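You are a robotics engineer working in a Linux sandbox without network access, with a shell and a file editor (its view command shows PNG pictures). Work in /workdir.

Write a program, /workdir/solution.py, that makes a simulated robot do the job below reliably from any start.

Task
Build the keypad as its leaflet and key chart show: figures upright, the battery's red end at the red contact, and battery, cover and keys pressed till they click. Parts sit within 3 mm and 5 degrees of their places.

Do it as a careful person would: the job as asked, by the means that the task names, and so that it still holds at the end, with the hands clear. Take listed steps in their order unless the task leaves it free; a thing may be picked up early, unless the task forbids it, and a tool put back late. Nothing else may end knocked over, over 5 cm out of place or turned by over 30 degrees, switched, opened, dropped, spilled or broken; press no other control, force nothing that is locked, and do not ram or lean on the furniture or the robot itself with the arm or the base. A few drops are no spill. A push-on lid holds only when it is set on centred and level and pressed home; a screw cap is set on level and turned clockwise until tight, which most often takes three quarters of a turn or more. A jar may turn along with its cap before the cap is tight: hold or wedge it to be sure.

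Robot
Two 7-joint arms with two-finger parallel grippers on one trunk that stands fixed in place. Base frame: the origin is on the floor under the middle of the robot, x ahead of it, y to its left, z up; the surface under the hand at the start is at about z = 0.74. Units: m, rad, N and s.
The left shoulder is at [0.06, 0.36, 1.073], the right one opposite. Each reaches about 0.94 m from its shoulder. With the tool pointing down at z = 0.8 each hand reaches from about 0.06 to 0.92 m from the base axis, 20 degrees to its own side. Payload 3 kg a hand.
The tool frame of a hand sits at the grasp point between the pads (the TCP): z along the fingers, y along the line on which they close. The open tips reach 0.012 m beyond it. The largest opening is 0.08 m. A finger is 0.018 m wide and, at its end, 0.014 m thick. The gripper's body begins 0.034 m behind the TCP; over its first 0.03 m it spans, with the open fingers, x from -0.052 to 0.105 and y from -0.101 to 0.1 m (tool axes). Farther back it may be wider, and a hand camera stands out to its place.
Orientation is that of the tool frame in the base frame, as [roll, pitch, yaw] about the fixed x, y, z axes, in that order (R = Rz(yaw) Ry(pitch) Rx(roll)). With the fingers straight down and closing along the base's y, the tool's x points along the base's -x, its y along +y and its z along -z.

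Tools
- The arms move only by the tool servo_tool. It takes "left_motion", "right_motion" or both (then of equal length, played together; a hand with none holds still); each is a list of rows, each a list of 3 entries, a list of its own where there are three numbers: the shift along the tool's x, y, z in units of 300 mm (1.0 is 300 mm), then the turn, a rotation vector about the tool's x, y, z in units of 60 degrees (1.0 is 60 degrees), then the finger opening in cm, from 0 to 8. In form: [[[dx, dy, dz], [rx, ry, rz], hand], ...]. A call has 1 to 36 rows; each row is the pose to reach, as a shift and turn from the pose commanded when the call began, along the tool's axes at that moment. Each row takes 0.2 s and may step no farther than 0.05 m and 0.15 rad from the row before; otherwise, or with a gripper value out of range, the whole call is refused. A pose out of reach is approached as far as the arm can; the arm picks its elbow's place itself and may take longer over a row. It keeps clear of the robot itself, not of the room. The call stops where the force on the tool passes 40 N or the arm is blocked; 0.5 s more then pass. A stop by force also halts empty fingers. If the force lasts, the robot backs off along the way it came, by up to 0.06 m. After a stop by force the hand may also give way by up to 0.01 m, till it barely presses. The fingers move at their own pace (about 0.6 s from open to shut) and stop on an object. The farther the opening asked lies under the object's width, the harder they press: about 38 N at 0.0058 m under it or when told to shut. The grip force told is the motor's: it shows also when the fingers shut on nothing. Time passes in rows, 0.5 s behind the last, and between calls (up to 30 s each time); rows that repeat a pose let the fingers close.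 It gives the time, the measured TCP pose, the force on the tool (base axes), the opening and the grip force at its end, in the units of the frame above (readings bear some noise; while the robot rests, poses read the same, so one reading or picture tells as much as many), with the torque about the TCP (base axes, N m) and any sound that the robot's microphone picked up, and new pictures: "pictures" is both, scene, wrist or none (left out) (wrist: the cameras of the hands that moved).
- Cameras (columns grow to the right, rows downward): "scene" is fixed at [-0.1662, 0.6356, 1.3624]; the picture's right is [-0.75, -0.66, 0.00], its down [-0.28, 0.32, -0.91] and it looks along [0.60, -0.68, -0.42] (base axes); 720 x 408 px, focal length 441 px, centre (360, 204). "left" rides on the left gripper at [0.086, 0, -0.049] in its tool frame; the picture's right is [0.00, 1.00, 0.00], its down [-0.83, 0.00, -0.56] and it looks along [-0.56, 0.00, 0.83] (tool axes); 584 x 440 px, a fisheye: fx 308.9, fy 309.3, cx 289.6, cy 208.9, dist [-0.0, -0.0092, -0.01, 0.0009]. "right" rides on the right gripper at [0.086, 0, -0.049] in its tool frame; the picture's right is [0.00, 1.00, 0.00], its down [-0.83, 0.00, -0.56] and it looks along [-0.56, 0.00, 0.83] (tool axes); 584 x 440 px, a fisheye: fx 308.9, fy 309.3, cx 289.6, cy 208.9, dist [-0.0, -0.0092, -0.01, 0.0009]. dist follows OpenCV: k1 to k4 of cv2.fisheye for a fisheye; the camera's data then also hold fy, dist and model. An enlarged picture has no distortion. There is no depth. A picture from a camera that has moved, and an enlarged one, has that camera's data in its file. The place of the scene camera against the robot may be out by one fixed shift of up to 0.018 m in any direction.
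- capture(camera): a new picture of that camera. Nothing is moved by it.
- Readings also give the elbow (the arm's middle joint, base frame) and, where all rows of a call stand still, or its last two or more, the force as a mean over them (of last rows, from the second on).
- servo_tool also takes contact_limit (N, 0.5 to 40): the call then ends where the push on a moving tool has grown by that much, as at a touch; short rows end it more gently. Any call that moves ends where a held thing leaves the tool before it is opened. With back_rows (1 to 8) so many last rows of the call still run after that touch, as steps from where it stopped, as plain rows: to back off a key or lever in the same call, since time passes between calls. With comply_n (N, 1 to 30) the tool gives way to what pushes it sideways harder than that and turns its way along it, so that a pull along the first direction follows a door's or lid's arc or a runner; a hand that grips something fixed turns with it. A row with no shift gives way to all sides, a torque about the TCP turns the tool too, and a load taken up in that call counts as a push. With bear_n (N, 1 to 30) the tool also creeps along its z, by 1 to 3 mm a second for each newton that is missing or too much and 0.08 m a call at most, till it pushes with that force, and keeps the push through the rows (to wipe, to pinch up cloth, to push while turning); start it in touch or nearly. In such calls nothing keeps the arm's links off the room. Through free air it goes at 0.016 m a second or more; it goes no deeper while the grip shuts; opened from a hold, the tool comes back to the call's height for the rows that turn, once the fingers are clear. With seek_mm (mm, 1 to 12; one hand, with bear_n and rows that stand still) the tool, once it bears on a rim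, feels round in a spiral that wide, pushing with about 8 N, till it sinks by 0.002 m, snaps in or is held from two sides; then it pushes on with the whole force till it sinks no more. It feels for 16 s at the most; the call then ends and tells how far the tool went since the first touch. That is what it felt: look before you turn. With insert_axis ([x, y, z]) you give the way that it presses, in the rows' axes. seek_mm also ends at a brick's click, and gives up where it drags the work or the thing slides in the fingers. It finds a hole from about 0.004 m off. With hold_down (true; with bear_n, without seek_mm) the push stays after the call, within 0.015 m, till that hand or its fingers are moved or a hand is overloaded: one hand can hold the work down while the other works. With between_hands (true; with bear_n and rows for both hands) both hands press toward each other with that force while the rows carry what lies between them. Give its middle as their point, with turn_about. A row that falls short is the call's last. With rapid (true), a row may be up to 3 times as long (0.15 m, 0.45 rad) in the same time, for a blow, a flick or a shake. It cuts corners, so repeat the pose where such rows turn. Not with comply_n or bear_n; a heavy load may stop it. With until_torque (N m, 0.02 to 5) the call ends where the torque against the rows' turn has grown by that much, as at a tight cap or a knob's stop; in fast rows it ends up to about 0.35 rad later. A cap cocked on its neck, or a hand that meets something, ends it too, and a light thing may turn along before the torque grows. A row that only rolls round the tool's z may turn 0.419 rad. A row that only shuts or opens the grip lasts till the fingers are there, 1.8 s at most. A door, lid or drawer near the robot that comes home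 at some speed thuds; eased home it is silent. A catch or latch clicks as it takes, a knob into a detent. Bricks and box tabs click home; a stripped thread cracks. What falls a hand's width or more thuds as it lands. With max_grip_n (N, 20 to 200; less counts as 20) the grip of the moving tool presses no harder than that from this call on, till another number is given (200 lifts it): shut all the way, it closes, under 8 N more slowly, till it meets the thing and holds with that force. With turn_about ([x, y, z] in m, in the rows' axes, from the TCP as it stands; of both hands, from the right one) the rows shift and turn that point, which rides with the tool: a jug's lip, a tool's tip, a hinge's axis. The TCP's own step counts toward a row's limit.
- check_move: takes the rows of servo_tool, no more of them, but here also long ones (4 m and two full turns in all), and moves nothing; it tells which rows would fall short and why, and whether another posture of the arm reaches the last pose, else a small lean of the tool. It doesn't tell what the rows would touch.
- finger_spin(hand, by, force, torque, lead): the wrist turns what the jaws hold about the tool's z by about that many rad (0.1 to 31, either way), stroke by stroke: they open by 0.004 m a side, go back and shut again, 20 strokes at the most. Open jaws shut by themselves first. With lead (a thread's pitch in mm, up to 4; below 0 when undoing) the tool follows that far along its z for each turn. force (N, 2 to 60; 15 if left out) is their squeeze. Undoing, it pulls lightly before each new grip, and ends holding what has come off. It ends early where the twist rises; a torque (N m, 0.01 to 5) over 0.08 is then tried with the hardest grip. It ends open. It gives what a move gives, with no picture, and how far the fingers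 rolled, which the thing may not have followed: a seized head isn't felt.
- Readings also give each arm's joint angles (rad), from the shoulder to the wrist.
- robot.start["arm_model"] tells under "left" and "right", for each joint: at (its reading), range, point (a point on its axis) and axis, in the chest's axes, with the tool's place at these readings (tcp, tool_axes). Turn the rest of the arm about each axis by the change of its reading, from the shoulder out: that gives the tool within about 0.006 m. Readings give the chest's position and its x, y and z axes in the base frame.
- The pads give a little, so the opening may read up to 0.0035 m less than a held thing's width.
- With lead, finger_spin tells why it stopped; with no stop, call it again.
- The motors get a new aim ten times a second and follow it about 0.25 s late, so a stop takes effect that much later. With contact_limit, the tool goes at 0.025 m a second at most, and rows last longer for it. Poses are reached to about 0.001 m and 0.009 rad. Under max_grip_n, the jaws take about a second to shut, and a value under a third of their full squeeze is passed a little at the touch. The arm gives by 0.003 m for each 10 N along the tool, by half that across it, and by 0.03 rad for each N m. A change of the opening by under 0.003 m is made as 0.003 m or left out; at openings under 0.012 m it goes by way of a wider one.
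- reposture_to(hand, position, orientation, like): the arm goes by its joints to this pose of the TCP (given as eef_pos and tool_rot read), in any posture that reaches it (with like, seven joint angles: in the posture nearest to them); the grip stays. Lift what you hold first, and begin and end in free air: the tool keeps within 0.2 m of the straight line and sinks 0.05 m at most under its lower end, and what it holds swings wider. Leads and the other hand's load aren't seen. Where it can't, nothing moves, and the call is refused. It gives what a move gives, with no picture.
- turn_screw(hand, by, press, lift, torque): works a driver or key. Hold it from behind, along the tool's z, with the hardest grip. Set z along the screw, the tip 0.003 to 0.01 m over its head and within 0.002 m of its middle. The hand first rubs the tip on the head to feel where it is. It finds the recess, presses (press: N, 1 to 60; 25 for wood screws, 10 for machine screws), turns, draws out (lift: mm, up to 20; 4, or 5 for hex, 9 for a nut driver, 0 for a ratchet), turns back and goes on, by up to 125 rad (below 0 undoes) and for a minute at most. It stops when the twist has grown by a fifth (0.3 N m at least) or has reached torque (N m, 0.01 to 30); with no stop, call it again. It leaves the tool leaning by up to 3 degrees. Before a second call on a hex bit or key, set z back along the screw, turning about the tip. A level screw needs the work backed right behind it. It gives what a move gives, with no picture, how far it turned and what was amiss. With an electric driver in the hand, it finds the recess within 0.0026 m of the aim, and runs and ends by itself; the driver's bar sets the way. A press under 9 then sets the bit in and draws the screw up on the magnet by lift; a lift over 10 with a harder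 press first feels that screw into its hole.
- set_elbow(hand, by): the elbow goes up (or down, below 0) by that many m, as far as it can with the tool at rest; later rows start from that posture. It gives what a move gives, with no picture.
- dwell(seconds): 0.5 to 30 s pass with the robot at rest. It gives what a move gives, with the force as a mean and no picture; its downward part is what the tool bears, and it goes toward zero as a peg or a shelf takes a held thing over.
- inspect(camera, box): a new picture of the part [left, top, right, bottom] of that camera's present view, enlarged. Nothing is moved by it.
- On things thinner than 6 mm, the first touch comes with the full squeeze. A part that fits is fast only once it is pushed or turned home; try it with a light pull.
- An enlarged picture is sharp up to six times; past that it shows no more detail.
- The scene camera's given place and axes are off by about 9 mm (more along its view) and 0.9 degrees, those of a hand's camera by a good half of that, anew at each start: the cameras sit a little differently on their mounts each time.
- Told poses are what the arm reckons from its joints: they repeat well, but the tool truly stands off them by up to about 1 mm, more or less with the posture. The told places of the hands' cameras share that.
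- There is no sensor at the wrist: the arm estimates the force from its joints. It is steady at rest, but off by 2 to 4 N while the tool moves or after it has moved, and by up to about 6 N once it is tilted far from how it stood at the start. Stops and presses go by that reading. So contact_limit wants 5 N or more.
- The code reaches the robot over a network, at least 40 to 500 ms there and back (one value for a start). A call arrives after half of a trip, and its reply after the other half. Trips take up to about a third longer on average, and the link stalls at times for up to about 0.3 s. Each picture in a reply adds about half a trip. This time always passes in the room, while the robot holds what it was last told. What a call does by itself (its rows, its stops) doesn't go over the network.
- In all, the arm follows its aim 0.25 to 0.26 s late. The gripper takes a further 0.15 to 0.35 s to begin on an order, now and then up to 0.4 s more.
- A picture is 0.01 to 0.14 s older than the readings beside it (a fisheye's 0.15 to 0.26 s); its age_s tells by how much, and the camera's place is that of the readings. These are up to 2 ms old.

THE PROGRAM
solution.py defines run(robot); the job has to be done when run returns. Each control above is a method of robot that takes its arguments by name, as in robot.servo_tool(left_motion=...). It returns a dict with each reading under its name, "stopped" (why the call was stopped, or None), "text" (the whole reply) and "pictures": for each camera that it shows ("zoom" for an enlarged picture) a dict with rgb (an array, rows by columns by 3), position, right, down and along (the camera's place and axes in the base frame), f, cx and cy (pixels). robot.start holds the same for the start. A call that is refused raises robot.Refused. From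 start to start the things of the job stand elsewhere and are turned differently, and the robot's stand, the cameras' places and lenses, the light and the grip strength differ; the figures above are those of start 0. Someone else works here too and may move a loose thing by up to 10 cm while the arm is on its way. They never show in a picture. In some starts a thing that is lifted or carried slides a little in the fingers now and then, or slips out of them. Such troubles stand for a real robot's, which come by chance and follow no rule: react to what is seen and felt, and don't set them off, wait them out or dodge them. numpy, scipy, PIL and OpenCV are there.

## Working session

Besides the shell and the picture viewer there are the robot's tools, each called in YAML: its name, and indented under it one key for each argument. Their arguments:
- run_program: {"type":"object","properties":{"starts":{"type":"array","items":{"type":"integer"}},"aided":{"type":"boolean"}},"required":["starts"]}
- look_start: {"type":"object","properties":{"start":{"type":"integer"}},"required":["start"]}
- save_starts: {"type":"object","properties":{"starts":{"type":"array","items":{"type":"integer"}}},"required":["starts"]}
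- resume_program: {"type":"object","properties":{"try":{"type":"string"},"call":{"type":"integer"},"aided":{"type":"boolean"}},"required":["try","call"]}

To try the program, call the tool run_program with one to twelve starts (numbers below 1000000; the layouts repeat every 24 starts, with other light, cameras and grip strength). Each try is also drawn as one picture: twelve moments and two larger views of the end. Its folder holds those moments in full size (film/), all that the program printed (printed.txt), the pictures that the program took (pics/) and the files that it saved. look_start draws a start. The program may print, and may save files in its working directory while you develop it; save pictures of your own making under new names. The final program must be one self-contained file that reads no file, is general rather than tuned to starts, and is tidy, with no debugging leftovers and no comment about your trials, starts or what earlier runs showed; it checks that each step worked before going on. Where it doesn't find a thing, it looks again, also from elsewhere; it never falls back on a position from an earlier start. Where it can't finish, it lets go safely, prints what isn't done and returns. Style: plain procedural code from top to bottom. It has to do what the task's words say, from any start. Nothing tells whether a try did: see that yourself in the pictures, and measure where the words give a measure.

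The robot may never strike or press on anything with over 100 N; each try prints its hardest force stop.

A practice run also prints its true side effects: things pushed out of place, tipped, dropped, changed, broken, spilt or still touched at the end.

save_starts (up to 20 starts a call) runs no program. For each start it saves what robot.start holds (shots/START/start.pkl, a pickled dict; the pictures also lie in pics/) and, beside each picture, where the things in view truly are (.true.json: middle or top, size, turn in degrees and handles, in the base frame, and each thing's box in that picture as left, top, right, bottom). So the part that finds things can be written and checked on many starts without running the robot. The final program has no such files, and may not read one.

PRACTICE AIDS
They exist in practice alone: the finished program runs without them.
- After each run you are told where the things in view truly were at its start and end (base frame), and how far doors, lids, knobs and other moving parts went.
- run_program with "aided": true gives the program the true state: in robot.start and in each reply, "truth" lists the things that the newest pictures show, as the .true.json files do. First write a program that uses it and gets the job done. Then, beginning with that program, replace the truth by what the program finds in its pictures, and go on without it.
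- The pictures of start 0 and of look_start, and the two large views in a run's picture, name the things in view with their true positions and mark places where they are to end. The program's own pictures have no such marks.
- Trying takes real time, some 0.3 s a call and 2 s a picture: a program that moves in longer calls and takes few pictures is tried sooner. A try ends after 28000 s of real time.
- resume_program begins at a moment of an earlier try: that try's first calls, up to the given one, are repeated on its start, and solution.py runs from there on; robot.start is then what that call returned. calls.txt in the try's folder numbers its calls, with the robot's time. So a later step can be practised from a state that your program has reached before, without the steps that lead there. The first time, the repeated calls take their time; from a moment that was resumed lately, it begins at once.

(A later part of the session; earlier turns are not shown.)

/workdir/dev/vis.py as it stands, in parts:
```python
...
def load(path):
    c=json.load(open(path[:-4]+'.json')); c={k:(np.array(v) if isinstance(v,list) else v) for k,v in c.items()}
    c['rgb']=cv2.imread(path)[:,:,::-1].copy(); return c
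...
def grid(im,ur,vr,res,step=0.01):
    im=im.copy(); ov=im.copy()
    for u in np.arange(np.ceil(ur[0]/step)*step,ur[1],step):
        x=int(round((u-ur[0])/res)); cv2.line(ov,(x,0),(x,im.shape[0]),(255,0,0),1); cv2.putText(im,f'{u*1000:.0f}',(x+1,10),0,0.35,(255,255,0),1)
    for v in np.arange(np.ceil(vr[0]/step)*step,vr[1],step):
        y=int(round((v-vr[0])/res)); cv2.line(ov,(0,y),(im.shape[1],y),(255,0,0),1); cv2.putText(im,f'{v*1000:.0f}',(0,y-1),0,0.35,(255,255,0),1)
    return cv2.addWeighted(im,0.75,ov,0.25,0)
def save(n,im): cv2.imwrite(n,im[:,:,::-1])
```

```bash
cd /workdir; head -36 runs/006_start0/printed.txt | cut -c1-260; ls runs/006_start0
```

```text
0 0.7 0.781 every row is in reach
0 0.71 0.791 every row is in reach
0 0.715 0.797 every row is in reach
0 0.718 0.8 every row is in reach
0 0.722 0.804 left hand would fall short: row 1 (row 1: the arm is stretched; short by 0.004 m and 0.0 rad; no clear posture reaches the last pose from here; it does with the tool turned by [0.244, -0.471, 0.0] rad about the base axes)
0.35 0.7 0.84 every row is in reach
0.35 0.71 0.85 every row is in reach
0.35 0.715 0.855 every row is in reach
0.35 0.718 0.858 every row is in reach
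0.35 0.722 0.862 left hand would fall short: row 1 (row 1: the arm is stretched; short by 0.004 m and 0.0 rad; no clear posture reaches the last pose from here)
0.6 0.7 0.865 every row is in reach
0.6 0.71 0.876 every row is in reach
0.6 0.715 0.881 every row is in reach
0.6 0.718 0.884 every row is in reach
0.6 0.722 0.888 left hand would fall short: row 1 (row 1: the arm is stretched; short by 0.003 m and 0.0 rad; no clear posture reaches the last pose from here)
0.8 0.7 0.874 every row is in reach
0.8 0.71 0.884 every row is in reach
0.8 0.715 0.889 every row is in reach
0.8 0.718 0.893 every row is in reach
0.8 0.722 0.897 left hand would fall short: row 1 (row 1: the arm is stretched; short by 0.003 m and 0.0 rad; no clear posture reaches the last pose from here)
board t 7.3 [0.806, 0.2256, 0.892] [3.142, 0.0, 3.141] F [1.7, 0.6, -0.2] T [-0.13, 0.11, 0.03] open 0.0801 0.1 stop None
skip board 0.22 0 -0.25 [0.83314566 0.225      0.90949777] 0.7522830310944194
board t 10.2 [0.809, 0.2185, 0.8918] [-3.14, -0.002, -2.443] F [-1.1, -0.5, -1.6] T [0.01, -0.01, 0.05] open 0.0801 0.2 stop None
board t 13.8 [0.809, 0.231, 0.8915] [3.138, -0.005, 2.447] F [-0.9, -1.4, -0.6] T [0.21, -0.02, 0.04] open 0.0801 0.0 stop None
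board t 16.7 [0.8096, 0.2483, 0.9187] [3.14, 0.003, 1.838] F [-2.5, -0.8, -1.5] T [0.02, -0.36, 0.17] open 0.0801 0.1 stop None
board t 22.2 [0.8098, 0.2021, 0.9176] [-3.138, -0.001, -1.839] F [0.7, -0.7, -0.5] T [-0.04, -0.07, 0.12] open 0.0801 0.1 stop None
board t 25.8 [0.7259, 0.225, 0.9031] [3.136, 0.398, 3.135] F [0.8, 2.0, -0.9] T [-0.15, -0.01, -0.04] open 0.0801 0.0 stop None
board t 28.1 [0.8017, 0.22, 0.864] [-3.14, 0.197, -2.84] F [1.9, -0.8, -0.3] T [-0.05, 0.24, 0.09] open 0.0801 0.1 stop None
case t 30.8 [0.7306, 0.0554, 0.8938] [3.14, 0.003, -3.14] F [1.0, 0.0, -0.4] T [-0.01, -0.02, 0.22] open 0.0801 0.1 stop None
skip case 0.22 0 -0.25 [0.75714566 0.055      0.91149777] 0.7248824004677533
case t 33.5 [0.7327, 0.0488, 0.8933] [-3.14, -0.002, -2.442] F [0.4, -0.7, -1.1] T [0.03, 0.06, 0.06] open 0.0801 0.1 stop None
case t 37.1 [0.7323, 0.061, 0.8947] [3.138, 0.0, 2.445] F [-1.0, -3.5, 0.2] T [0.37, -0.23, 0.17] open 0.0801 0.1 stop None
case t 39.8 [0.734, 0.0778, 0.9193] [3.141, -0.002, 1.841] F [0.4, 0.1, 0.6] T [-0.07, 0.06, 0.16] open 0.0801 0.2 stop None
case t 45.3 [0.7341, 0.0327, 0.9206] [3.14, -0.004, -1.847] F [0.6, -0.3, -1.1] T [-0.15, 0.15, 0.03] open 0.0801 0.1 stop None
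case t 49.0 [0.65, 0.054, 0.9052] [-3.14, 0.4, -3.14] F [0.6, 0.5, -0.9] T [-0.05, -0.02, 0.08] open 0.0801 0.0 stop None
case t 51.2 [0.7252, 0.051, 0.866] [-3.138, 0.201, -2.838] F [1.3, 1.6, -0.5] T [-0.25, 0.18, 0.16] open 0.0801 0.0 stop None
calls.txt
f_0.015.pkl
f_0.04.pkl
f_0.08.pkl
film
film.png
pics
printed.txt
solution.py
v_board_0.pkl
v_board_1.pkl
v_board_2.pkl
v_board_3.pkl
v_board_4.pkl
v_board_5.pkl
v_board_6.pkl
v_case_10.pkl
v_case_11.pkl
v_case_12.pkl
v_case_13.pkl
v_case_7.pkl
v_case_8.pkl
v_case_9.pkl
v_cover_14.pkl
v_cover_15.pkl
v_cover_16.pkl
v_cover_17.pkl
v_cover_18.pkl
v_cover_19.pkl
v_cover_20.pkl
```

```bash
cd /workdir/dev; cat > pm.py <<'E'
import sys,cv2,numpy as np,pickle
out,cols,sc=sys.argv[1],int(sys.argv[2]),float(sys.argv[3])
ims=[]
for f in sys.argv[4:]:
    im=pickle.load(open(f,'rb'))['rgb'][::-1,::-1,::-1].copy()
    im=(255*(im/255.)**0.7).astype(np.uint8)
    im=cv2.resize(im,None,fx=sc,fy=sc,interpolation=cv2.INTER_AREA if sc<1 else cv2.INTER_CUBIC)
    cv2.putText(im,f.split('/')[-1][:-4],(5,15),0,0.5,(0,255,255),1)
    ims.append(im)
h=max(i.shape[0] for i in ims);w=max(i.shape[1] for i in ims)
rows=(len(ims)+cols-1)//cols
M=np.zeros((rows*h,cols*w,3),np.uint8)
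for k,i in enumerate(ims):
    M[k//cols*h:k//cols*h+i.shape[0],k%cols*w:k%cols*w+i.shape[1]]=i
cv2.imwrite(out,M)
E
P=../runs/006_start0; python3 pm.py m.png 3 1 $P/v_board_1.pkl $P/v_board_3.pkl $P/v_case_8.pkl $P/v_cover_15.pkl $P/v_cover_17.pkl $P/v_case_12.pkl $P/f_0.08.pkl $P/f_0.04.pkl $P/f_0.015.pkl
```

```text
(no output)
```

View /workdir/dev/m.png

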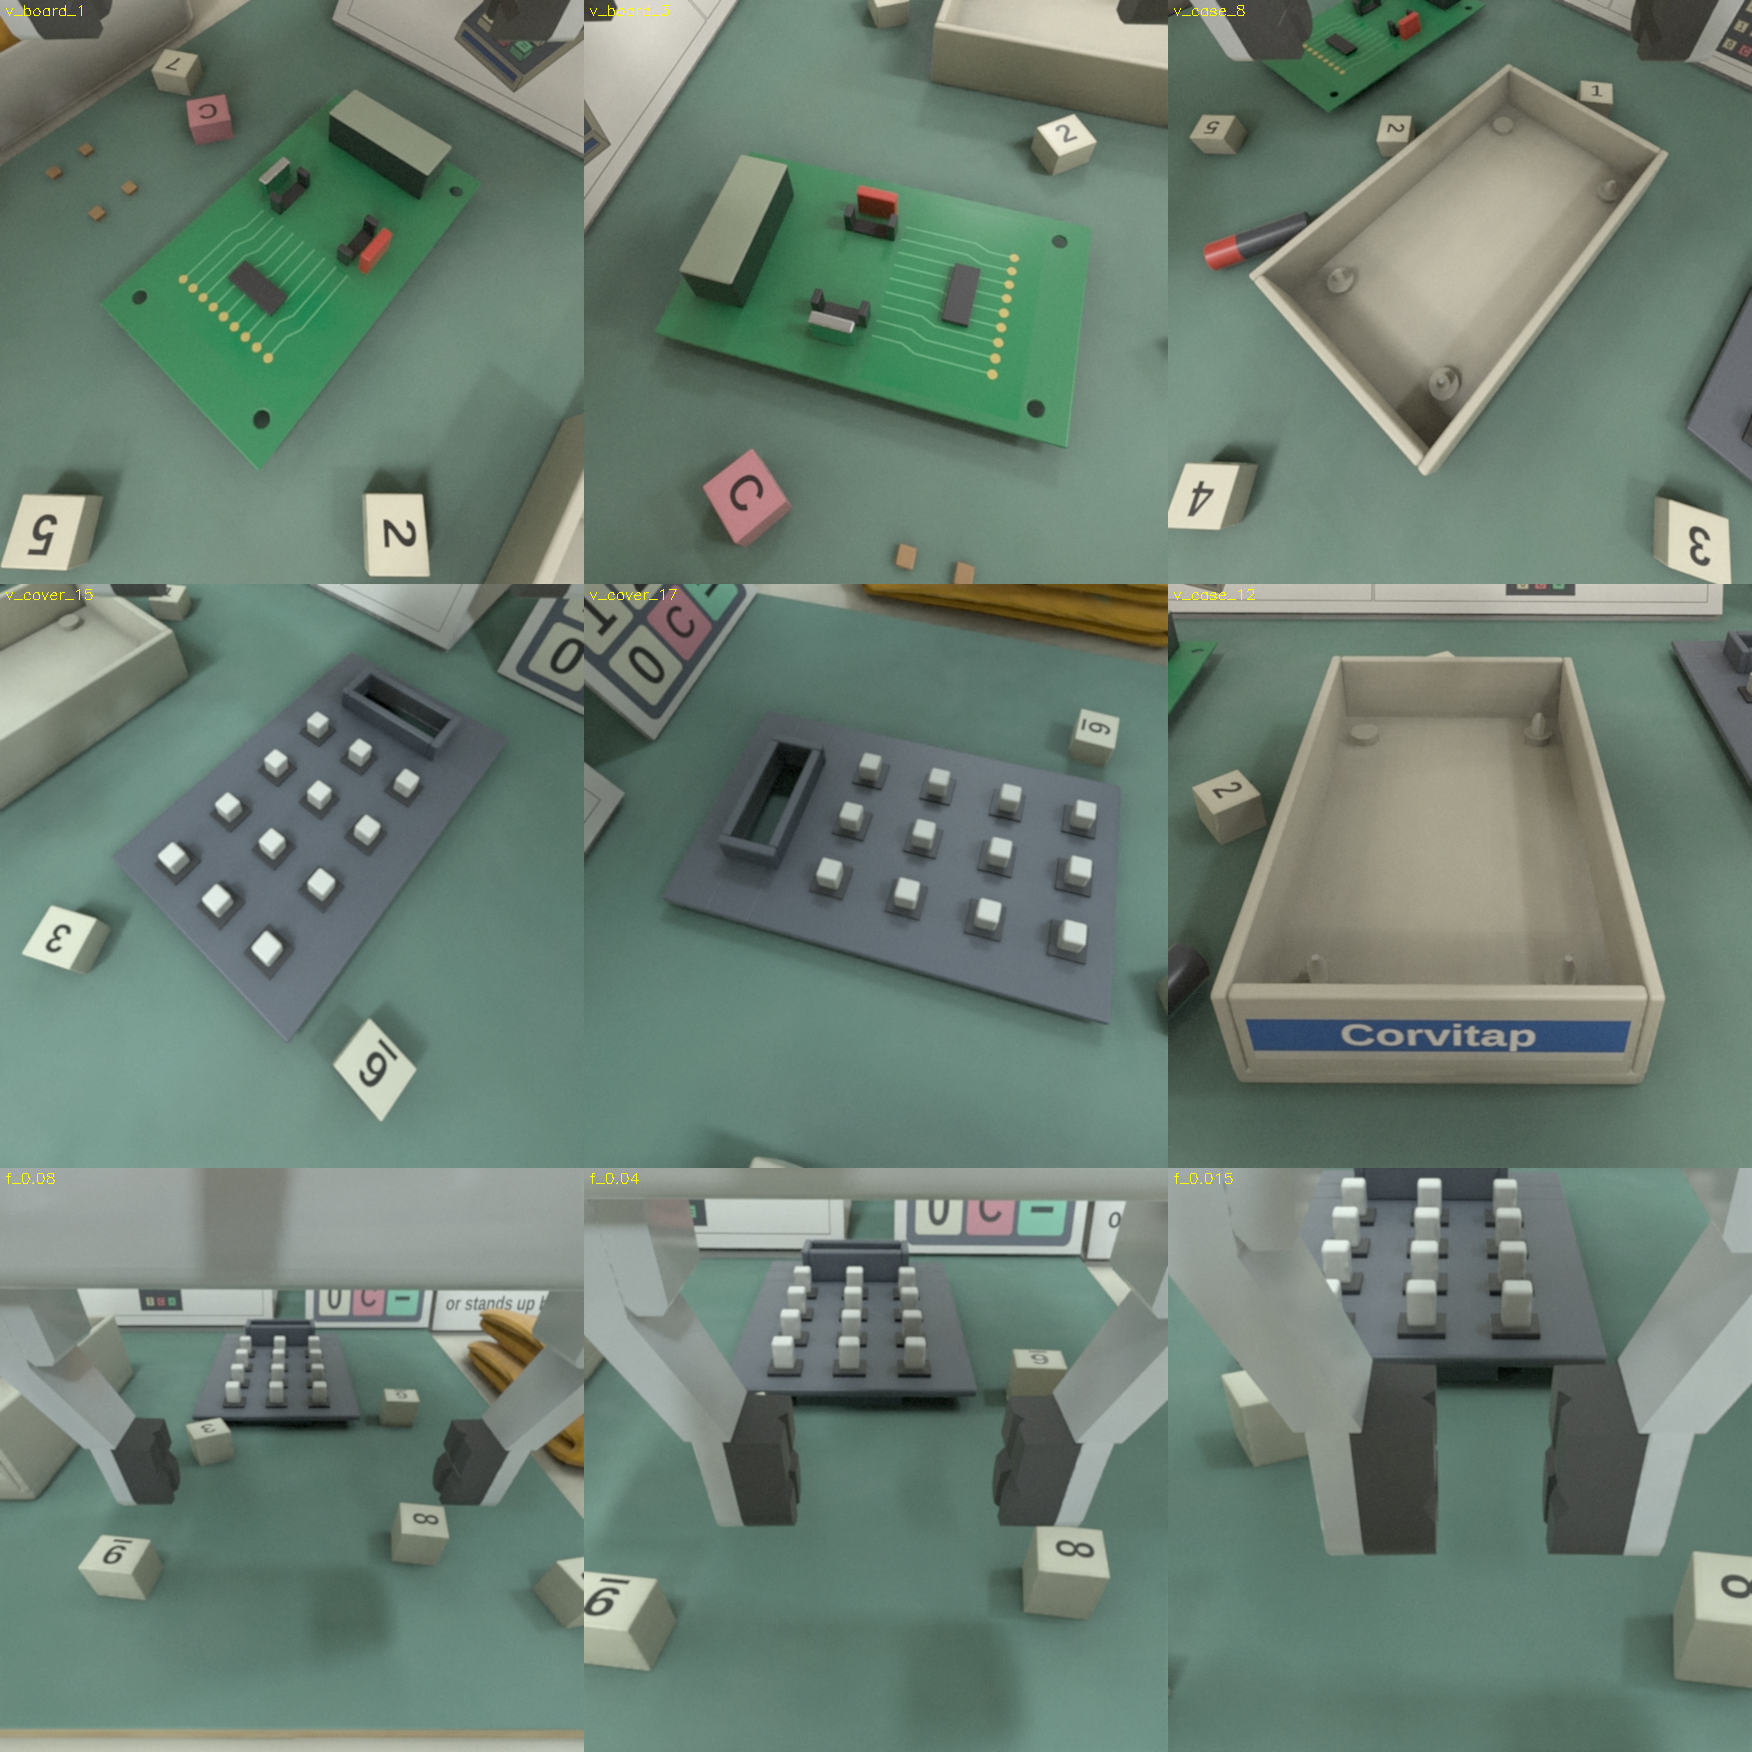

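```bash
cd /workdir/dev; cat > ef.py <<'E'
import numpy as np, cv2, pickle, glob
from scipy.spatial.transform import Rotation as Rot
from scipy.optimize import least_squares
from vis import grid, save
def T_of(p,R):
    T=np.eye(4); T[:3,:3]=R; T[:3,3]=p; return T
def exp6(v): return T_of(v[:3],Rot.from_rotvec(v[3:6]).as_matrix())
def tf(T,P): return np.asarray(P)@T[:3,:3].T+T[:3,3]
inv=np.linalg.inv
def told(c): return T_of(c['position'],Rot.from_matrix(np.stack([c['right'],c['down'],c['along']],1)).as_matrix())
def pix(c,Pc): return np.stack([c['cx']+c['f']*Pc[...,0]/Pc[...,2],c['cy']+c['f']*Pc[...,1]/Pc[...,2]],-1)
def seg(a,b,n,m=0.12):
    a,b=np.array(a,float),np.array(b,float); t=np.linspace(m,1-m,n)[:,None]
    return np.hstack([a+t*(b-a),np.tile((b-a)/np.linalg.norm(b-a),(n,1))])
def rect(x0,x1,y0,y1,z,nx,ny,m=0.12):
    return np.vstack([seg((x0,y,z),(x1,y,z),nx,m) for y in(y0,y1)]+[seg((x,y0,z),(x,y1,z),ny,m) for x in(x0,x1)])
def posts(x0,x1,y0,y1,z0,z1,n): return np.vstack([seg((x,y,z0),(x,y,z1),n,0.25) for x in(x0,x1) for y in(y0,y1)])
def circ(x,y,z,r,n):
    a=np.arange(n)*2*np.pi/n
    return np.stack([x+r*np.cos(a),y+r*np.sin(a),z+0*a,-np.sin(a),np.cos(a),0*a],1)
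def hidden(P,eye,boxes,shrink=0.0003):
    B=np.array(boxes,float).reshape(-1,3,2); lo=B[:,:,0]+shrink; hi=B[:,:,1]-shrink
    d=eye-P; d=np.where(abs(d)<1e-9,1e-9,d)
    a=(lo[None]-P[:,None])/d[:,None]; b=(hi[None]-P[:,None])/d[:,None]
    t0=np.minimum(a,b).max(2); t1=np.maximum(a,b).min(2)
    return ((t1>np.maximum(t0,0))&(t0<1)).any(1)
def prep(c):
    c['im']=cv2.GaussianBlur(np.sqrt(c['rgb'].astype(np.float32)/255),(0,0),0.8); return c
def match(c,Tco,E,boxes,L):
    P=tf(Tco,E[:,:3]); uv=pix(c,P); t=pix(c,P+1e-4*E[:,3:]@Tco[:3,:3].T)-uv
    t/=np.linalg.norm(t,axis=1,keepdims=True)+1e-12; n=t[:,::-1]*[1,-1]
    ok=~hidden(E[:,:3],inv(Tco)[:3,3],boxes)&(uv.min(1)>4)&(uv.max(1)<579)
    s=np.arange(-L-1,L+1.01,0.5)
    g=(uv[:,None,None]+s[None,:,None,None]*n[:,None,None]+np.arange(-2,3)[None,None,:,None]*t[:,None,None]).astype(np.float32)
    pr=cv2.remap(c['im'],g[...,0].reshape(len(E),-1),g[...,1].reshape(len(E),-1),cv2.INTER_LINEAR,borderMode=cv2.BORDER_REPLICATE).reshape(len(E),len(s),5,3).mean(2)
    d=np.linalg.norm(pr[:,2:]-pr[:,:-2],axis=2); s=s[1:-1]
    pk=(d[:,1:-1]>=d[:,:-2])&(d[:,1:-1]>=d[:,2:])
    k=(d[:,1:-1]*pk*np.exp(-0.5*(s[1:-1]/L)**2*2)).argmax(1)+1; i=np.arange(len(E))
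    a,b,cc=d[i,k-1],d[i,k],d[i,k+1]
    off=s[k]+0.5*np.clip(0.5*(a-cc)/np.minimum(a-2*b+cc,-1e-9),-1,1)
    ok&=(b>0.008)&pk[i,k-1]
    return ok,uv+off[:,None]*n,n,b
def joint(views,model,par,free,objT,dX,Ls,sig=(0.0003,0.0007),fitX=True):
    par=dict(par); N=len(views); per=np.zeros((N,6))
    x=np.r_[np.zeros(6),np.zeros(6),per.ravel(),[par[k] for k in free]]
    def un(x):
        p=dict(par); p.update(zip(free,x[12+6*N:]))
        X=dX@exp6(x[:6]); O=objT@exp6(x[6:12])
        return p,X,O,[inv(told(c)@X)@O@exp6(x[12+6*i:18+6*i]) for i,c in enumerate(views)]
    for L in Ls:
        p,X,O,Ts=un(x); E,B=model(p)
        M=[match(c,T,E,B,L) for c,T in zip(views,Ts)]
        def res(x,split=False):
            p,X,O,Ts=un(x); E,B=model(p)
            r=[((pix(c,tf(T,E[ok,:3]))-q[ok])*n[ok]).sum(1) for c,T,(ok,q,n,b) in zip(views,Ts,M)]
            if split: return r
            r=np.concatenate(r); s=max(0.4,L/8); r=np.sign(r)*np.sqrt(np.log1p((r/s)**2))
            pr=x[12:12+6*N].reshape(N,6)/np.repeat(sig,3)
            return np.r_[r,pr.ravel(),x[:3]/(0.01 if fitX else 1e-6),x[3:6]/(0.02 if fitX else 1e-6),x[9:11]/0.003]
        x=least_squares(res,x,x_scale=1e-3,max_nfev=8).x
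    p,X,O,Ts=un(x); r=res(x,True)
    print('rms px',[round(float(np.median(abs(a))),2) for a in r],[len(a) for a in r])
    print('X',(X[:3,3]*1000).round(2),np.degrees(Rot.from_matrix(X[:3,:3]).as_rotvec()).round(3),'obj',(O[:3,3]*1000).round(2),np.degrees(Rot.from_matrix(O[:3,:3]).as_rotvec()).round(3))
    print((x[12:12+6*N].reshape(N,6)*[1e3,1e3,1e3,57.3,57.3,57.3]).round(2))
    print({k:round(float(p[k])*1000,2) for k in free})
    return p,X,O,Ts
def ortho(c,Tco,o,eu,ev,ur,vr,res):
    u=np.arange(ur[0],ur[1],res); v=np.arange(vr[0],vr[1],res)
    P=np.asarray(o)+u[None,:,None]*np.asarray(eu)+v[:,None,None]*np.asarray(ev)
    m=pix(c,tf(Tco,P)).astype(np.float32)
    im=cv2.remap(c['rgb'],m[...,0],m[...,1],cv2.INTER_CUBIC)
    return grid((255*(im/255.)**0.7).astype(np.uint8),ur,vr,res)
def overlay(c,Tco,E,B):
    im=(255*(c['rgb']/255.)**0.7).astype(np.uint8).copy()
    ok=~hidden(E[:,:3],inv(Tco)[:3,3],B)
    for u,v in pix(c,tf(Tco,E[ok,:3])): cv2.circle(im,(int(u*16),int(v*16)),12,(255,0,0),-1,cv2.LINE_AA,4)
    return im[::-1,::-1]
def views(pat): return [prep(pickle.load(open(f,'rb'))) for f in sorted(glob.glob(pat),key=lambda s:(len(s),s))]
E
cat > t.py <<'E'
from ef import *
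np.set_printoptions(suppress=True,linewidth=150)
for s in range(0,24,4):
    st=pickle.load(open(f'../shots/{s}/start.pkl','rb'))
    for h in('left','right'):
        m=st['arm_model'][h]; T=T_of(st[h+'_eef_pos'],Rot.from_euler('xyz',st[h+'_tool_rot']).as_matrix()); c=st['pictures'][h]
        X=inv(T)@told(c); print(s,h,X[:3,3].round(4),X[:3,2].round(4),X[:3,0].round(4),c['f'],c['cx'],c['cy'])
def board(p):
    return rect(-0.075,0.075,-0.044,0.044,0.0016,30,20,0.04),[[-0.075,0.075,-0.044,0.044,0,0.0016],[0.052,0.07,-0.026,0.026,0,0.023]]
V=views('../runs/006_start0/v_board*.pkl')
p,X,O,Ts=joint(V,board,{},[],T_of([0.816,0.225,0.759],np.eye(3)),np.eye(4),[30,20,10,5,3,3])
ims=[ortho(V[i],Ts[i],[0,0,z],[0,-1,0],[-1,0,0],(-0.05,0.05),(-0.085,0.08),0.0002) for i,z in((0,0.0016),(0,0.023),(3,0.0016))]
save('m.png',np.hstack(ims)); pickle.dump(X,open('XL.pkl','wb'))
E
python3 t.py
```

```text
0 left [ 0.0853  0.     -0.0494] [-0.5632  0.0003  0.8263] [0.002 1.    0.001] 308.9 289.6 208.9
0 right [ 0.0859 -0.0004 -0.05  ] [-0.5638 -0.0014  0.8259] [0.0007 1.     0.0021] 308.9 289.6 208.9
4 left [ 0.0862  0.0009 -0.0493] [-0.5621 -0.0013  0.827 ] [-0.0016  1.      0.0005] 308.9 289.6 208.9
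4 right [ 0.0852  0.     -0.05  ] [-0.5619  0.0003  0.8272] [ 0.0001  1.     -0.0002] 308.9 289.6 208.9
8 left [ 0.0854 -0.0002 -0.0495] [-0.5637  0.0006  0.826 ] [-0.0001  1.     -0.0008] 308.9 289.6 208.9
8 right [ 0.0862 -0.0004 -0.0499] [-0.5639 -0.0013  0.8259] [-0.0011  1.      0.0009] 308.9 289.6 208.9
12 left [ 0.0867 -0.0003 -0.0494] [-0.5611  0.0012  0.8277] [ 0.0001  1.     -0.0014] 308.9 289.6 208.9
12 right [ 0.0865  0.0004 -0.0502] [-0.5608  0.0009  0.828 ] [-0.0001  1.     -0.0011] 308.9 289.6 208.9
16 left [ 0.0868  0.0005 -0.0493] [-0.5622 -0.0001  0.827 ] [-0.0003  1.     -0.    ] 308.9 289.6 208.9
16 right [ 0.0858  0.0006 -0.05  ] [-0.5624  0.0009  0.8269] [-0.0006  1.     -0.0014] 308.9 289.6 208.9
20 left [ 0.0851  0.0008 -0.0496] [-0.5622 -0.0008  0.827 ] [0.    1.    0.001] 308.9 289.6 208.9
20 right [ 0.0856 -0.0007 -0.0505] [-0.5621 -0.0001  0.8271] [-0.      1.      0.0001] 308.9 289.6 208.9
rms px [0.13, 0.08, 0.14, 0.13, 0.14, 0.08, 0.19] [86, 85, 86, 85, 85, 86, 86]
X [-7.    4.57  2.11] [ 0.445  0.571 -0.836] obj [817.31 224.57 757.24] [-0.322  0.136  0.924]
[[ 0.2  -0.17 -0.24  0.    0.01  0.  ]
 [-0.22 -0.19  0.14  0.   -0.   -0.01]
 [ 0.15 -0.15 -0.11 -0.01  0.01  0.02]
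 [ 0.01  0.36 -0.36 -0.02 -0.01 -0.03]
 [ 0.01  0.1  -0.27 -0.01 -0.    0.01]
 [-0.11  0.25  0.86  0.02  0.02  0.  ]
 [-0.05 -0.2  -0.01 -0.01 -0.02  0.01]]
{}
```

View /workdir/dev/m.png

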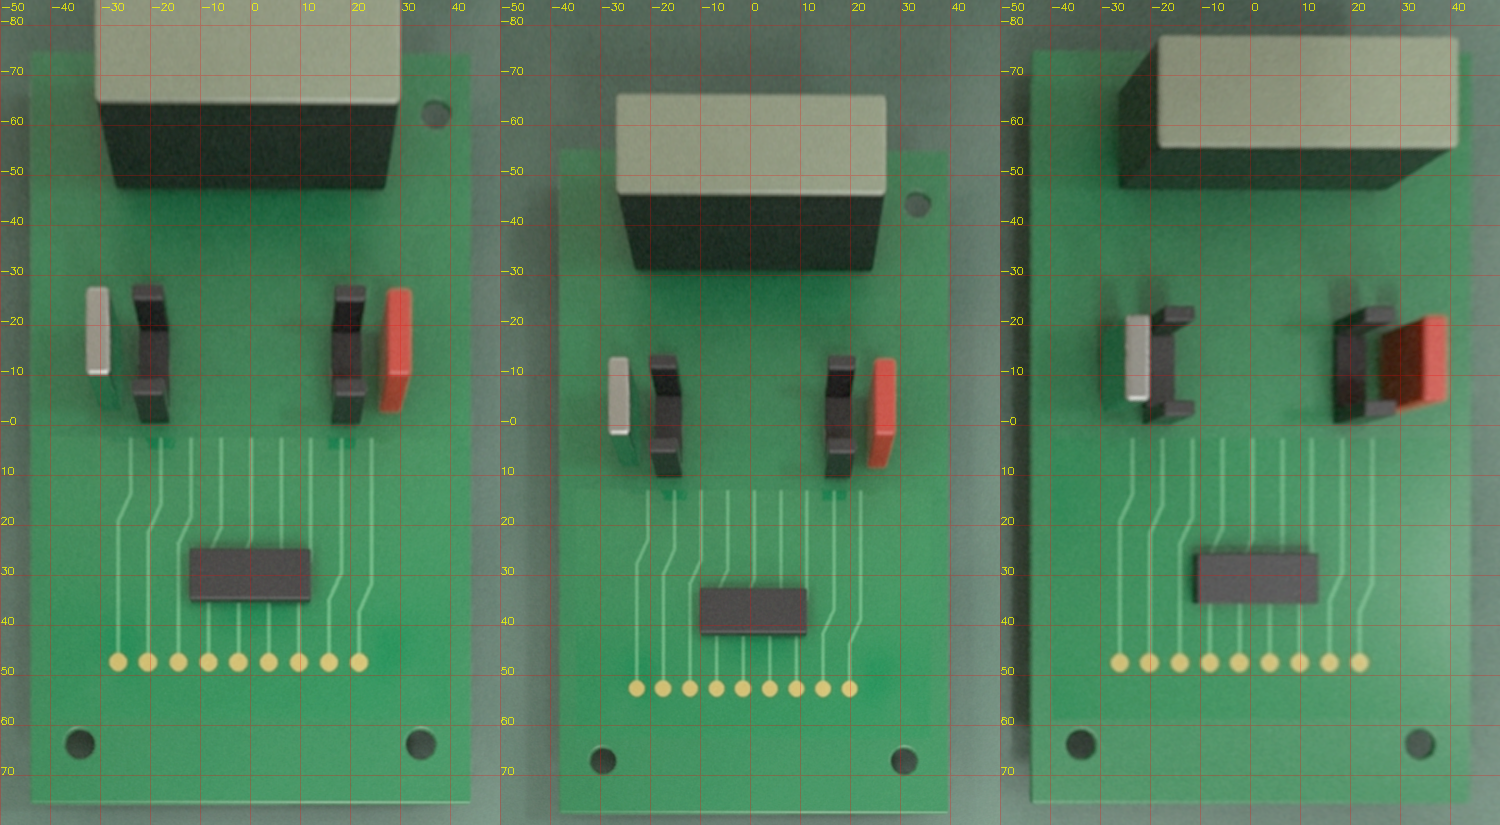

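```bash
cd /workdir/dev; cat > t.py <<'E'
from ef import *
np.set_printoptions(suppress=True,linewidth=150)
def case(p):
    return rect(-0.086,0.086,-0.052,0.052,0.036,30,20,0.04),[[-0.086,0.086,-0.052,0.052,0,0.036]]
V=views('../runs/006_start0/v_case*.pkl')
X=pickle.load(open('XL.pkl','rb'))
p,X,O,Ts=joint(V,case,{},[],T_of([0.74,0.055,0.748],np.eye(3)),X,[12,8,5,3,3])
ims=[ortho(V[i],Ts[i],[0,0,z],[0,-1,0],[-1,0,0],(-0.056,0.056),(-0.09,0.09),0.00025) for i,z in((0,0.036),(0,0.008))]
def cover(p):
    return rect(-0.086,0.086,-0.052,0.052,0.009,30,20,0.04),[[-0.086,0.086,-0.052,0.052,0.006,0.009]]
V=views('../runs/006_start0/v_cover*.pkl')
p,X,O,Ts=joint(V,cover,{},[],T_of([0.815,-0.115,0.749],np.eye(3)),np.eye(4),[30,20,12,8,5,3,3]); pickle.dump(X,open('XR.pkl','wb'))
ims+=[ortho(V[i],Ts[i],[0,0,z],[0,-1,0],[-1,0,0],(-0.056,0.056),(-0.09,0.09),0.00025) for i,z in((0,0.009),(0,0.022))]
save('m.png',np.hstack(ims))
E
python3 t.py
```

```text
rms px [0.14, 0.07, 0.18, 0.09, 0.08, 0.11, 0.15] [100, 100, 100, 100, 100, 100, 99]
X [-4.79  4.55  1.31] [ 0.31 -0.07  0.1 ] obj [740.8   55.08 747.95] [-0.056 -0.085 -0.24 ]
[[-0.15  0.06 -0.09  0.   -0.07  0.02]
 [ 0.24 -0.03 -0.15  0.01  0.03 -0.03]
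 [-0.01  0.13  0.32 -0.04  0.05  0.01]
 [ 0.06 -0.22  0.1   0.06 -0.01  0.  ]
 [ 0.16  0.13 -0.35 -0.01  0.03 -0.01]
 [ 0.36  0.13 -0.06  0.01  0.    0.03]
 [-0.67 -0.18  0.23 -0.02 -0.05 -0.01]]
{}
rms px [0.22, 0.14, 0.26, 0.38, 0.15, 0.22, 0.26] [100, 100, 100, 100, 100, 98, 99]
X [ 5.8  -5.42 -0.45] [-0.975 -0.463  0.219] obj [ 815.07 -116.    749.42] [-0.057 -0.1   -0.457]
[[ 0.09 -0.01  0.02 -0.01 -0.01 -0.06]
 [-0.14 -0.12 -0.07 -0.01 -0.   -0.02]
 [ 0.07 -0.37 -0.23  0.01 -0.03  0.05]
 [ 0.02  0.23 -0.13  0.01  0.02  0.04]
 [ 0.26 -0.09 -0.36  0.01  0.   -0.  ]
 [-0.04  0.21  0.71 -0.01 -0.03 -0.  ]
 [-0.27  0.16  0.06  0.    0.05 -0.01]]
{}
```

View /workdir/dev/m.png

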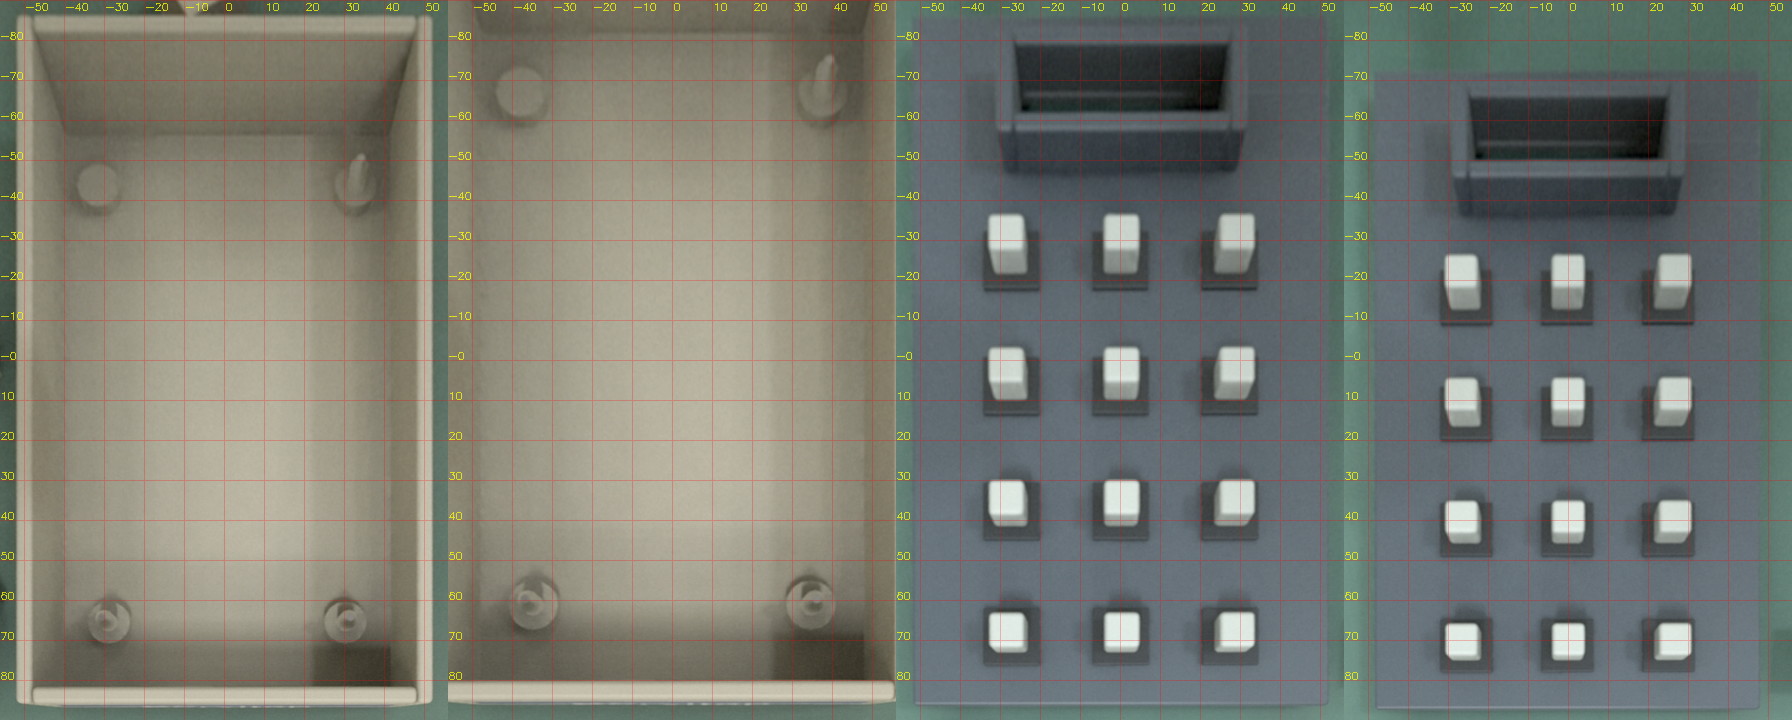

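```bash
cd /workdir/dev; sed -i "s/return np.stack(\[c\['cx'\]+c\['f'\]\*Pc\[...,0\]\/Pc\[...,2\],c\['cy'\]+c\['f'\]\*Pc\[...,1\]\/Pc\[...,2\]\],-1)/return np.stack([c['cx']+c['f']*Pc[...,0]\/Pc[...,2],c['cy']+c['f']*Pc[...,1]\/Pc[...,2]],-1)-0.5/" ef.py; grep -n "def pix" ef.py; cat > t.py <<'E'
from ef import *
np.set_printoptions(suppress=True,linewidth=150)
mm=lambda **k:{a:b/1000 for a,b in k.items()}
def cover(p):
    g=type('o',(),p); E=[rect(-g.hx,g.hx,-g.hy,g.hy,g.zt,24,16,0.04)]; B=[[-g.hx,g.hx,-g.hy,g.hy,g.zt-0.003,g.zt]]
    for i in range(4):
        for j in(-1,0,1):
            x,y=g.x0-i*g.px,j*g.py
            E+=[rect(x-g.s,x+g.s,y-g.s,y+g.s,0.022,2,2,0.3),posts(x-g.s2,x+g.s2,y-g.s2,y+g.s2,g.zb+0.001,0.021,2),rect(x-g.b,x+g.b,y-g.b,y+g.b,g.zt,2,2,0.25)]
            B+=[[x-g.s,x+g.s,y-g.s,y+g.s,g.zt,0.022],[x-g.b,x+g.b,y-g.b,y+g.b,g.zt,g.zb]]
    E+=[rect(g.w0,g.w1,-g.wy,g.wy,g.wz,3,8),rect(g.w0,g.w1,-g.wy,g.wy,g.zt,3,8),rect(g.w0+g.wt,g.w1-g.wt,-g.wy+g.wt,g.wy-g.wt,g.wz,3,8)]
    B+=[[g.w0,g.w1,-g.wy,g.wy,g.zt,g.wz-0.0002]]
    return np.vstack(E),B
V=views('../runs/006_start0/v_cover*.pkl'); X=pickle.load(open('XR.pkl','rb'))
par=mm(hx=86,hy=52,zt=9,x0=24,px=31,py=27,s=4,s2=4,zb=11,b=7,w0=47,w1=71,wy=30,wz=20,wt=3)
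p,X,O,Ts=joint(V,cover,par,[k for k in par if k not in('zb',)],T_of([0.815,-0.115,0.749],np.eye(3)),X,[10,6,4,3,3,2])
ims=[overlay(V[1],Ts[1],*cover(p))]
def board(p):
    g=type('o',(),p); t=0.0016
    E=[rect(-g.hx,g.hx,-g.hy,g.hy,t,24,16,0.04)]; B=[[-g.hx,g.hx,-g.hy,g.hy,0,t]]
    E+=[rect(g.d0,g.d1,-g.dy,g.dy,g.dz,4,10),rect(g.d0,g.d1,-g.dy,g.dy,t,4,10)]; B+=[[g.d0,g.d1,-g.dy,g.dy,0,g.dz]]
    E+=[circ(g.h1x,s*g.h1y,t,g.hr,8) for s in(-1,1)]+[circ(g.h2x,g.h2y,t,g.hr,8)]
    E+=[circ(g.gx,g.gy-i*g.gp,t,g.gr,6) for i in range(9)]
    E+=[rect(g.c0,g.c1,-g.cy,g.cy,g.cz,2,5)];B+=[[g.c0,g.c1,-g.cy,g.cy,0,g.cz]]
    for s in(-1,1):
        y=sorted([s*g.k2,s*g.k3]); E+=[rect(g.k0,g.k1,*y,g.kz,4,1,0.2) if 1 else 0,rect(g.k0,g.k1,*y,t,4,1,0.2)];B+=[[g.k0,g.k1,*y,0,g.kz]]
        y=sorted([s*g.l2,s*g.l3]); 
        E+=[rect(g.l0,g.l1,*y,t,4,2,0.25)]
        for a,b in((g.l0,g.l0+g.lt),(g.l1-g.lt,g.l1)):
            E+=[rect(a,b,*y,g.lz,2,2,0.35)];B+=[[a,b,*y,0,g.lz]]
        B+=[[g.l0,g.l1,*y,0,0.005]]
    return np.vstack(E),B
V=views('../runs/006_start0/v_board*.pkl'); X=pickle.load(open('XL.pkl','rb'))
par=mm(hx=75,hy=44,d0=47,d1=67,dy=27,dz=23,h1x=-64,h1y=34,h2x=62,h2y=-37,hr=3,gx=-47.5,gy=26.5,gp=6,gr=1.9,c0=-36,c1=-26,cy=12,cz=3.6,k0=3,k1=19,k2=26,k3=30,kz=12,l0=0.5,l1=21.5,l2=16.5,l3=22,lt=3,lz=10)
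p,X,O,Ts=joint(V,board,par,list(par),T_of([0.816,0.225,0.759],np.eye(3)),X,[10,6,4,3,3,2])
ims+=[overlay(V[3],Ts[3],*board(p))]
def case(p):
    g=type('o',(),p); t=0.036
    E=[rect(-g.hx,g.hx,-g.hy,g.hy,t,24,16,0.05),rect(-g.hx+g.w,g.hx-g.w,-g.hy+g.w,g.hy-g.w,t,24,16,0.05),rect(-g.hx,g.hx,-g.hy,g.hy,g.z0,24,16,0.05)]
    E+=[rect(-g.hx+g.w,g.hx-g.w,-g.hy+g.w,g.hy-g.w,g.zf,12,8,0.05)]
    E+=[circ(g.h1x,s*g.h1y,g.pz,g.pr,12) for s in(-1,1)]+[circ(g.h2x,s*g.h2y,g.pz,g.pr,12) for s in(-1,1)]
    B=[[-g.hx,g.hx,s*(g.hy-g.w/2)-g.w/2,s*(g.hy-g.w/2)+g.w/2,0,t] for s in(-1,1)]+[[s*(g.hx-g.w/2)-g.w/2,s*(g.hx-g.w/2)+g.w/2,-g.hy,g.hy,0,t] for s in(-1,1)]+[[-g.hx,g.hx,-g.hy,g.hy,0,g.zf]]
    return np.vstack(E),B
V=views('../runs/006_start0/v_case*.pkl')
par=mm(hx=86,hy=52,w=4,z0=0,zf=4,h1x=-62,h1y=34,h2x=64,h2y=37,pz=7,pr=6)
p,X,O,Ts=joint(V,case,par,list(par),T_of([0.74,0.055,0.749],np.eye(3)),X,[10,6,4,3,3,2])
ims+=[overlay(V[1],Ts[1],*case(p))]
save('m.png',np.hstack(ims))
E
time python3 t.py
```

```text
11:def pix(c,Pc): return np.stack([c['cx']+c['f']*Pc[...,0]/Pc[...,2],c['cy']+c['f']*Pc[...,1]/Pc[...,2]],-1)-0.5
rms px [0.22, 0.22, 0.25, 0.34, 0.27, 0.33, 0.27] [378, 378, 381, 378, 377, 355, 356]
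X [ 4.93 -5.35 -1.03] [-1.132 -0.291  0.015] obj [ 814.85 -116.04  748.69] [-0.139 -0.372 -0.164]
[[ 0.08 -0.15 -0.12 -0.01 -0.01 -0.02]
 [-0.07 -0.06 -0.12 -0.01  0.   -0.02]
 [-0.   -0.21 -0.03  0.01 -0.05  0.04]
 [ 0.08  0.1   0.24  0.02  0.02  0.05]
 [ 0.23  0.07 -0.18 -0.    0.01 -0.01]
 [ 0.16  0.19  0.32  0.01  0.02 -0.01]
 [-0.46  0.07 -0.11 -0.02 -0.   -0.02]]
{'hx': 85.42, 'hy': 51.81, 'zt': 11.73, 'x0': 24.37, 'px': 31.03, 'py': 27.05, 's': 4.08, 's2': 3.87, 'b': 7.14, 'w0': 46.37, 'w1': 70.42, 'wy': 29.17, 'wz': 23.88, 'wt': 4.23}
rms px [0.13, 0.18, 0.23, 0.24, 0.21, 0.19, 0.22] [269, 271, 266, 262, 267, 270, 269]
X [-5.35  4.18 -0.24] [ 0.136  0.111 -0.346] obj [816.61 224.85 759.29] [-0.11  -0.399  0.287]
[[-0.08 -0.11 -0.26  0.03 -0.04  0.01]
 [-0.07 -0.12  0.02 -0.02 -0.01 -0.02]
 [ 0.07 -0.05  0.15  0.02 -0.    0.04]
 [ 0.12  0.06 -0.05 -0.    0.02  0.03]
 [ 0.2   0.13 -0.31 -0.02  0.02 -0.03]
 [ 0.03  0.12  0.58  0.02  0.01  0.01]
 [-0.27 -0.02 -0.13 -0.03 -0.02 -0.04]]
{'hx': 75.1, 'hy': 44.11, 'd0': 47.61, 'd1': 67.77, 'dy': 27.15, 'dz': 21.96, 'h1x': -63.18, 'h1y': 34.18, 'h2x': 62.94, 'h2y': -37.2, 'hr': 2.91, 'gx': -46.71, 'gy': 26.61, 'gp': 6.04, 'gr': 1.77, 'c0': -34.92, 'c1': -24.8, 'cy': 12.02, 'cz': 4.14, 'k0': 3.29, 'k1': 19.39, 'k2': 25.73, 'k3': 30.22, 'kz': 15.06, 'l0': 0.9, 'l1': 18.71, 'l2': 16.24, 'l3': 21.94, 'lt': 0.0, 'lz': 12.27}
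rms px [0.25, 0.2, 0.18, 0.12, 0.17, 0.24, 0.22] [249, 256, 257, 248, 249, 224, 253]
X [-5.02  4.6   1.22] [ 0.326  0.017 -0.294] obj [740.82  55.07 748.28] [-0.082 -0.01   0.175]
[[-0.17  0.08  0.06  0.01 -0.02  0.  ]
 [ 0.07 -0.03 -0.08 -0.02  0.   -0.  ]
 [-0.04 -0.05  0.15 -0.02  0.01  0.01]
 [ 0.05 -0.07  0.23  0.   -0.01  0.  ]
 [-0.02  0.04 -0.25 -0.   -0.01  0.01]
 [-0.03  0.17 -0.07 -0.01  0.01 -0.01]
 [ 0.14 -0.14 -0.04  0.04  0.02 -0.01]]
{'hx': 85.91, 'hy': 51.9, 'w': 3.9, 'z0': 2.16, 'zf': 7.45, 'h1x': -61.86, 'h1y': 33.98, 'h2x': 64.04, 'h2y': 36.99, 'pz': 11.53, 'pr': 5.95}
real	0m28.622s
user	0m41.166s
sys	0m0.146s
```

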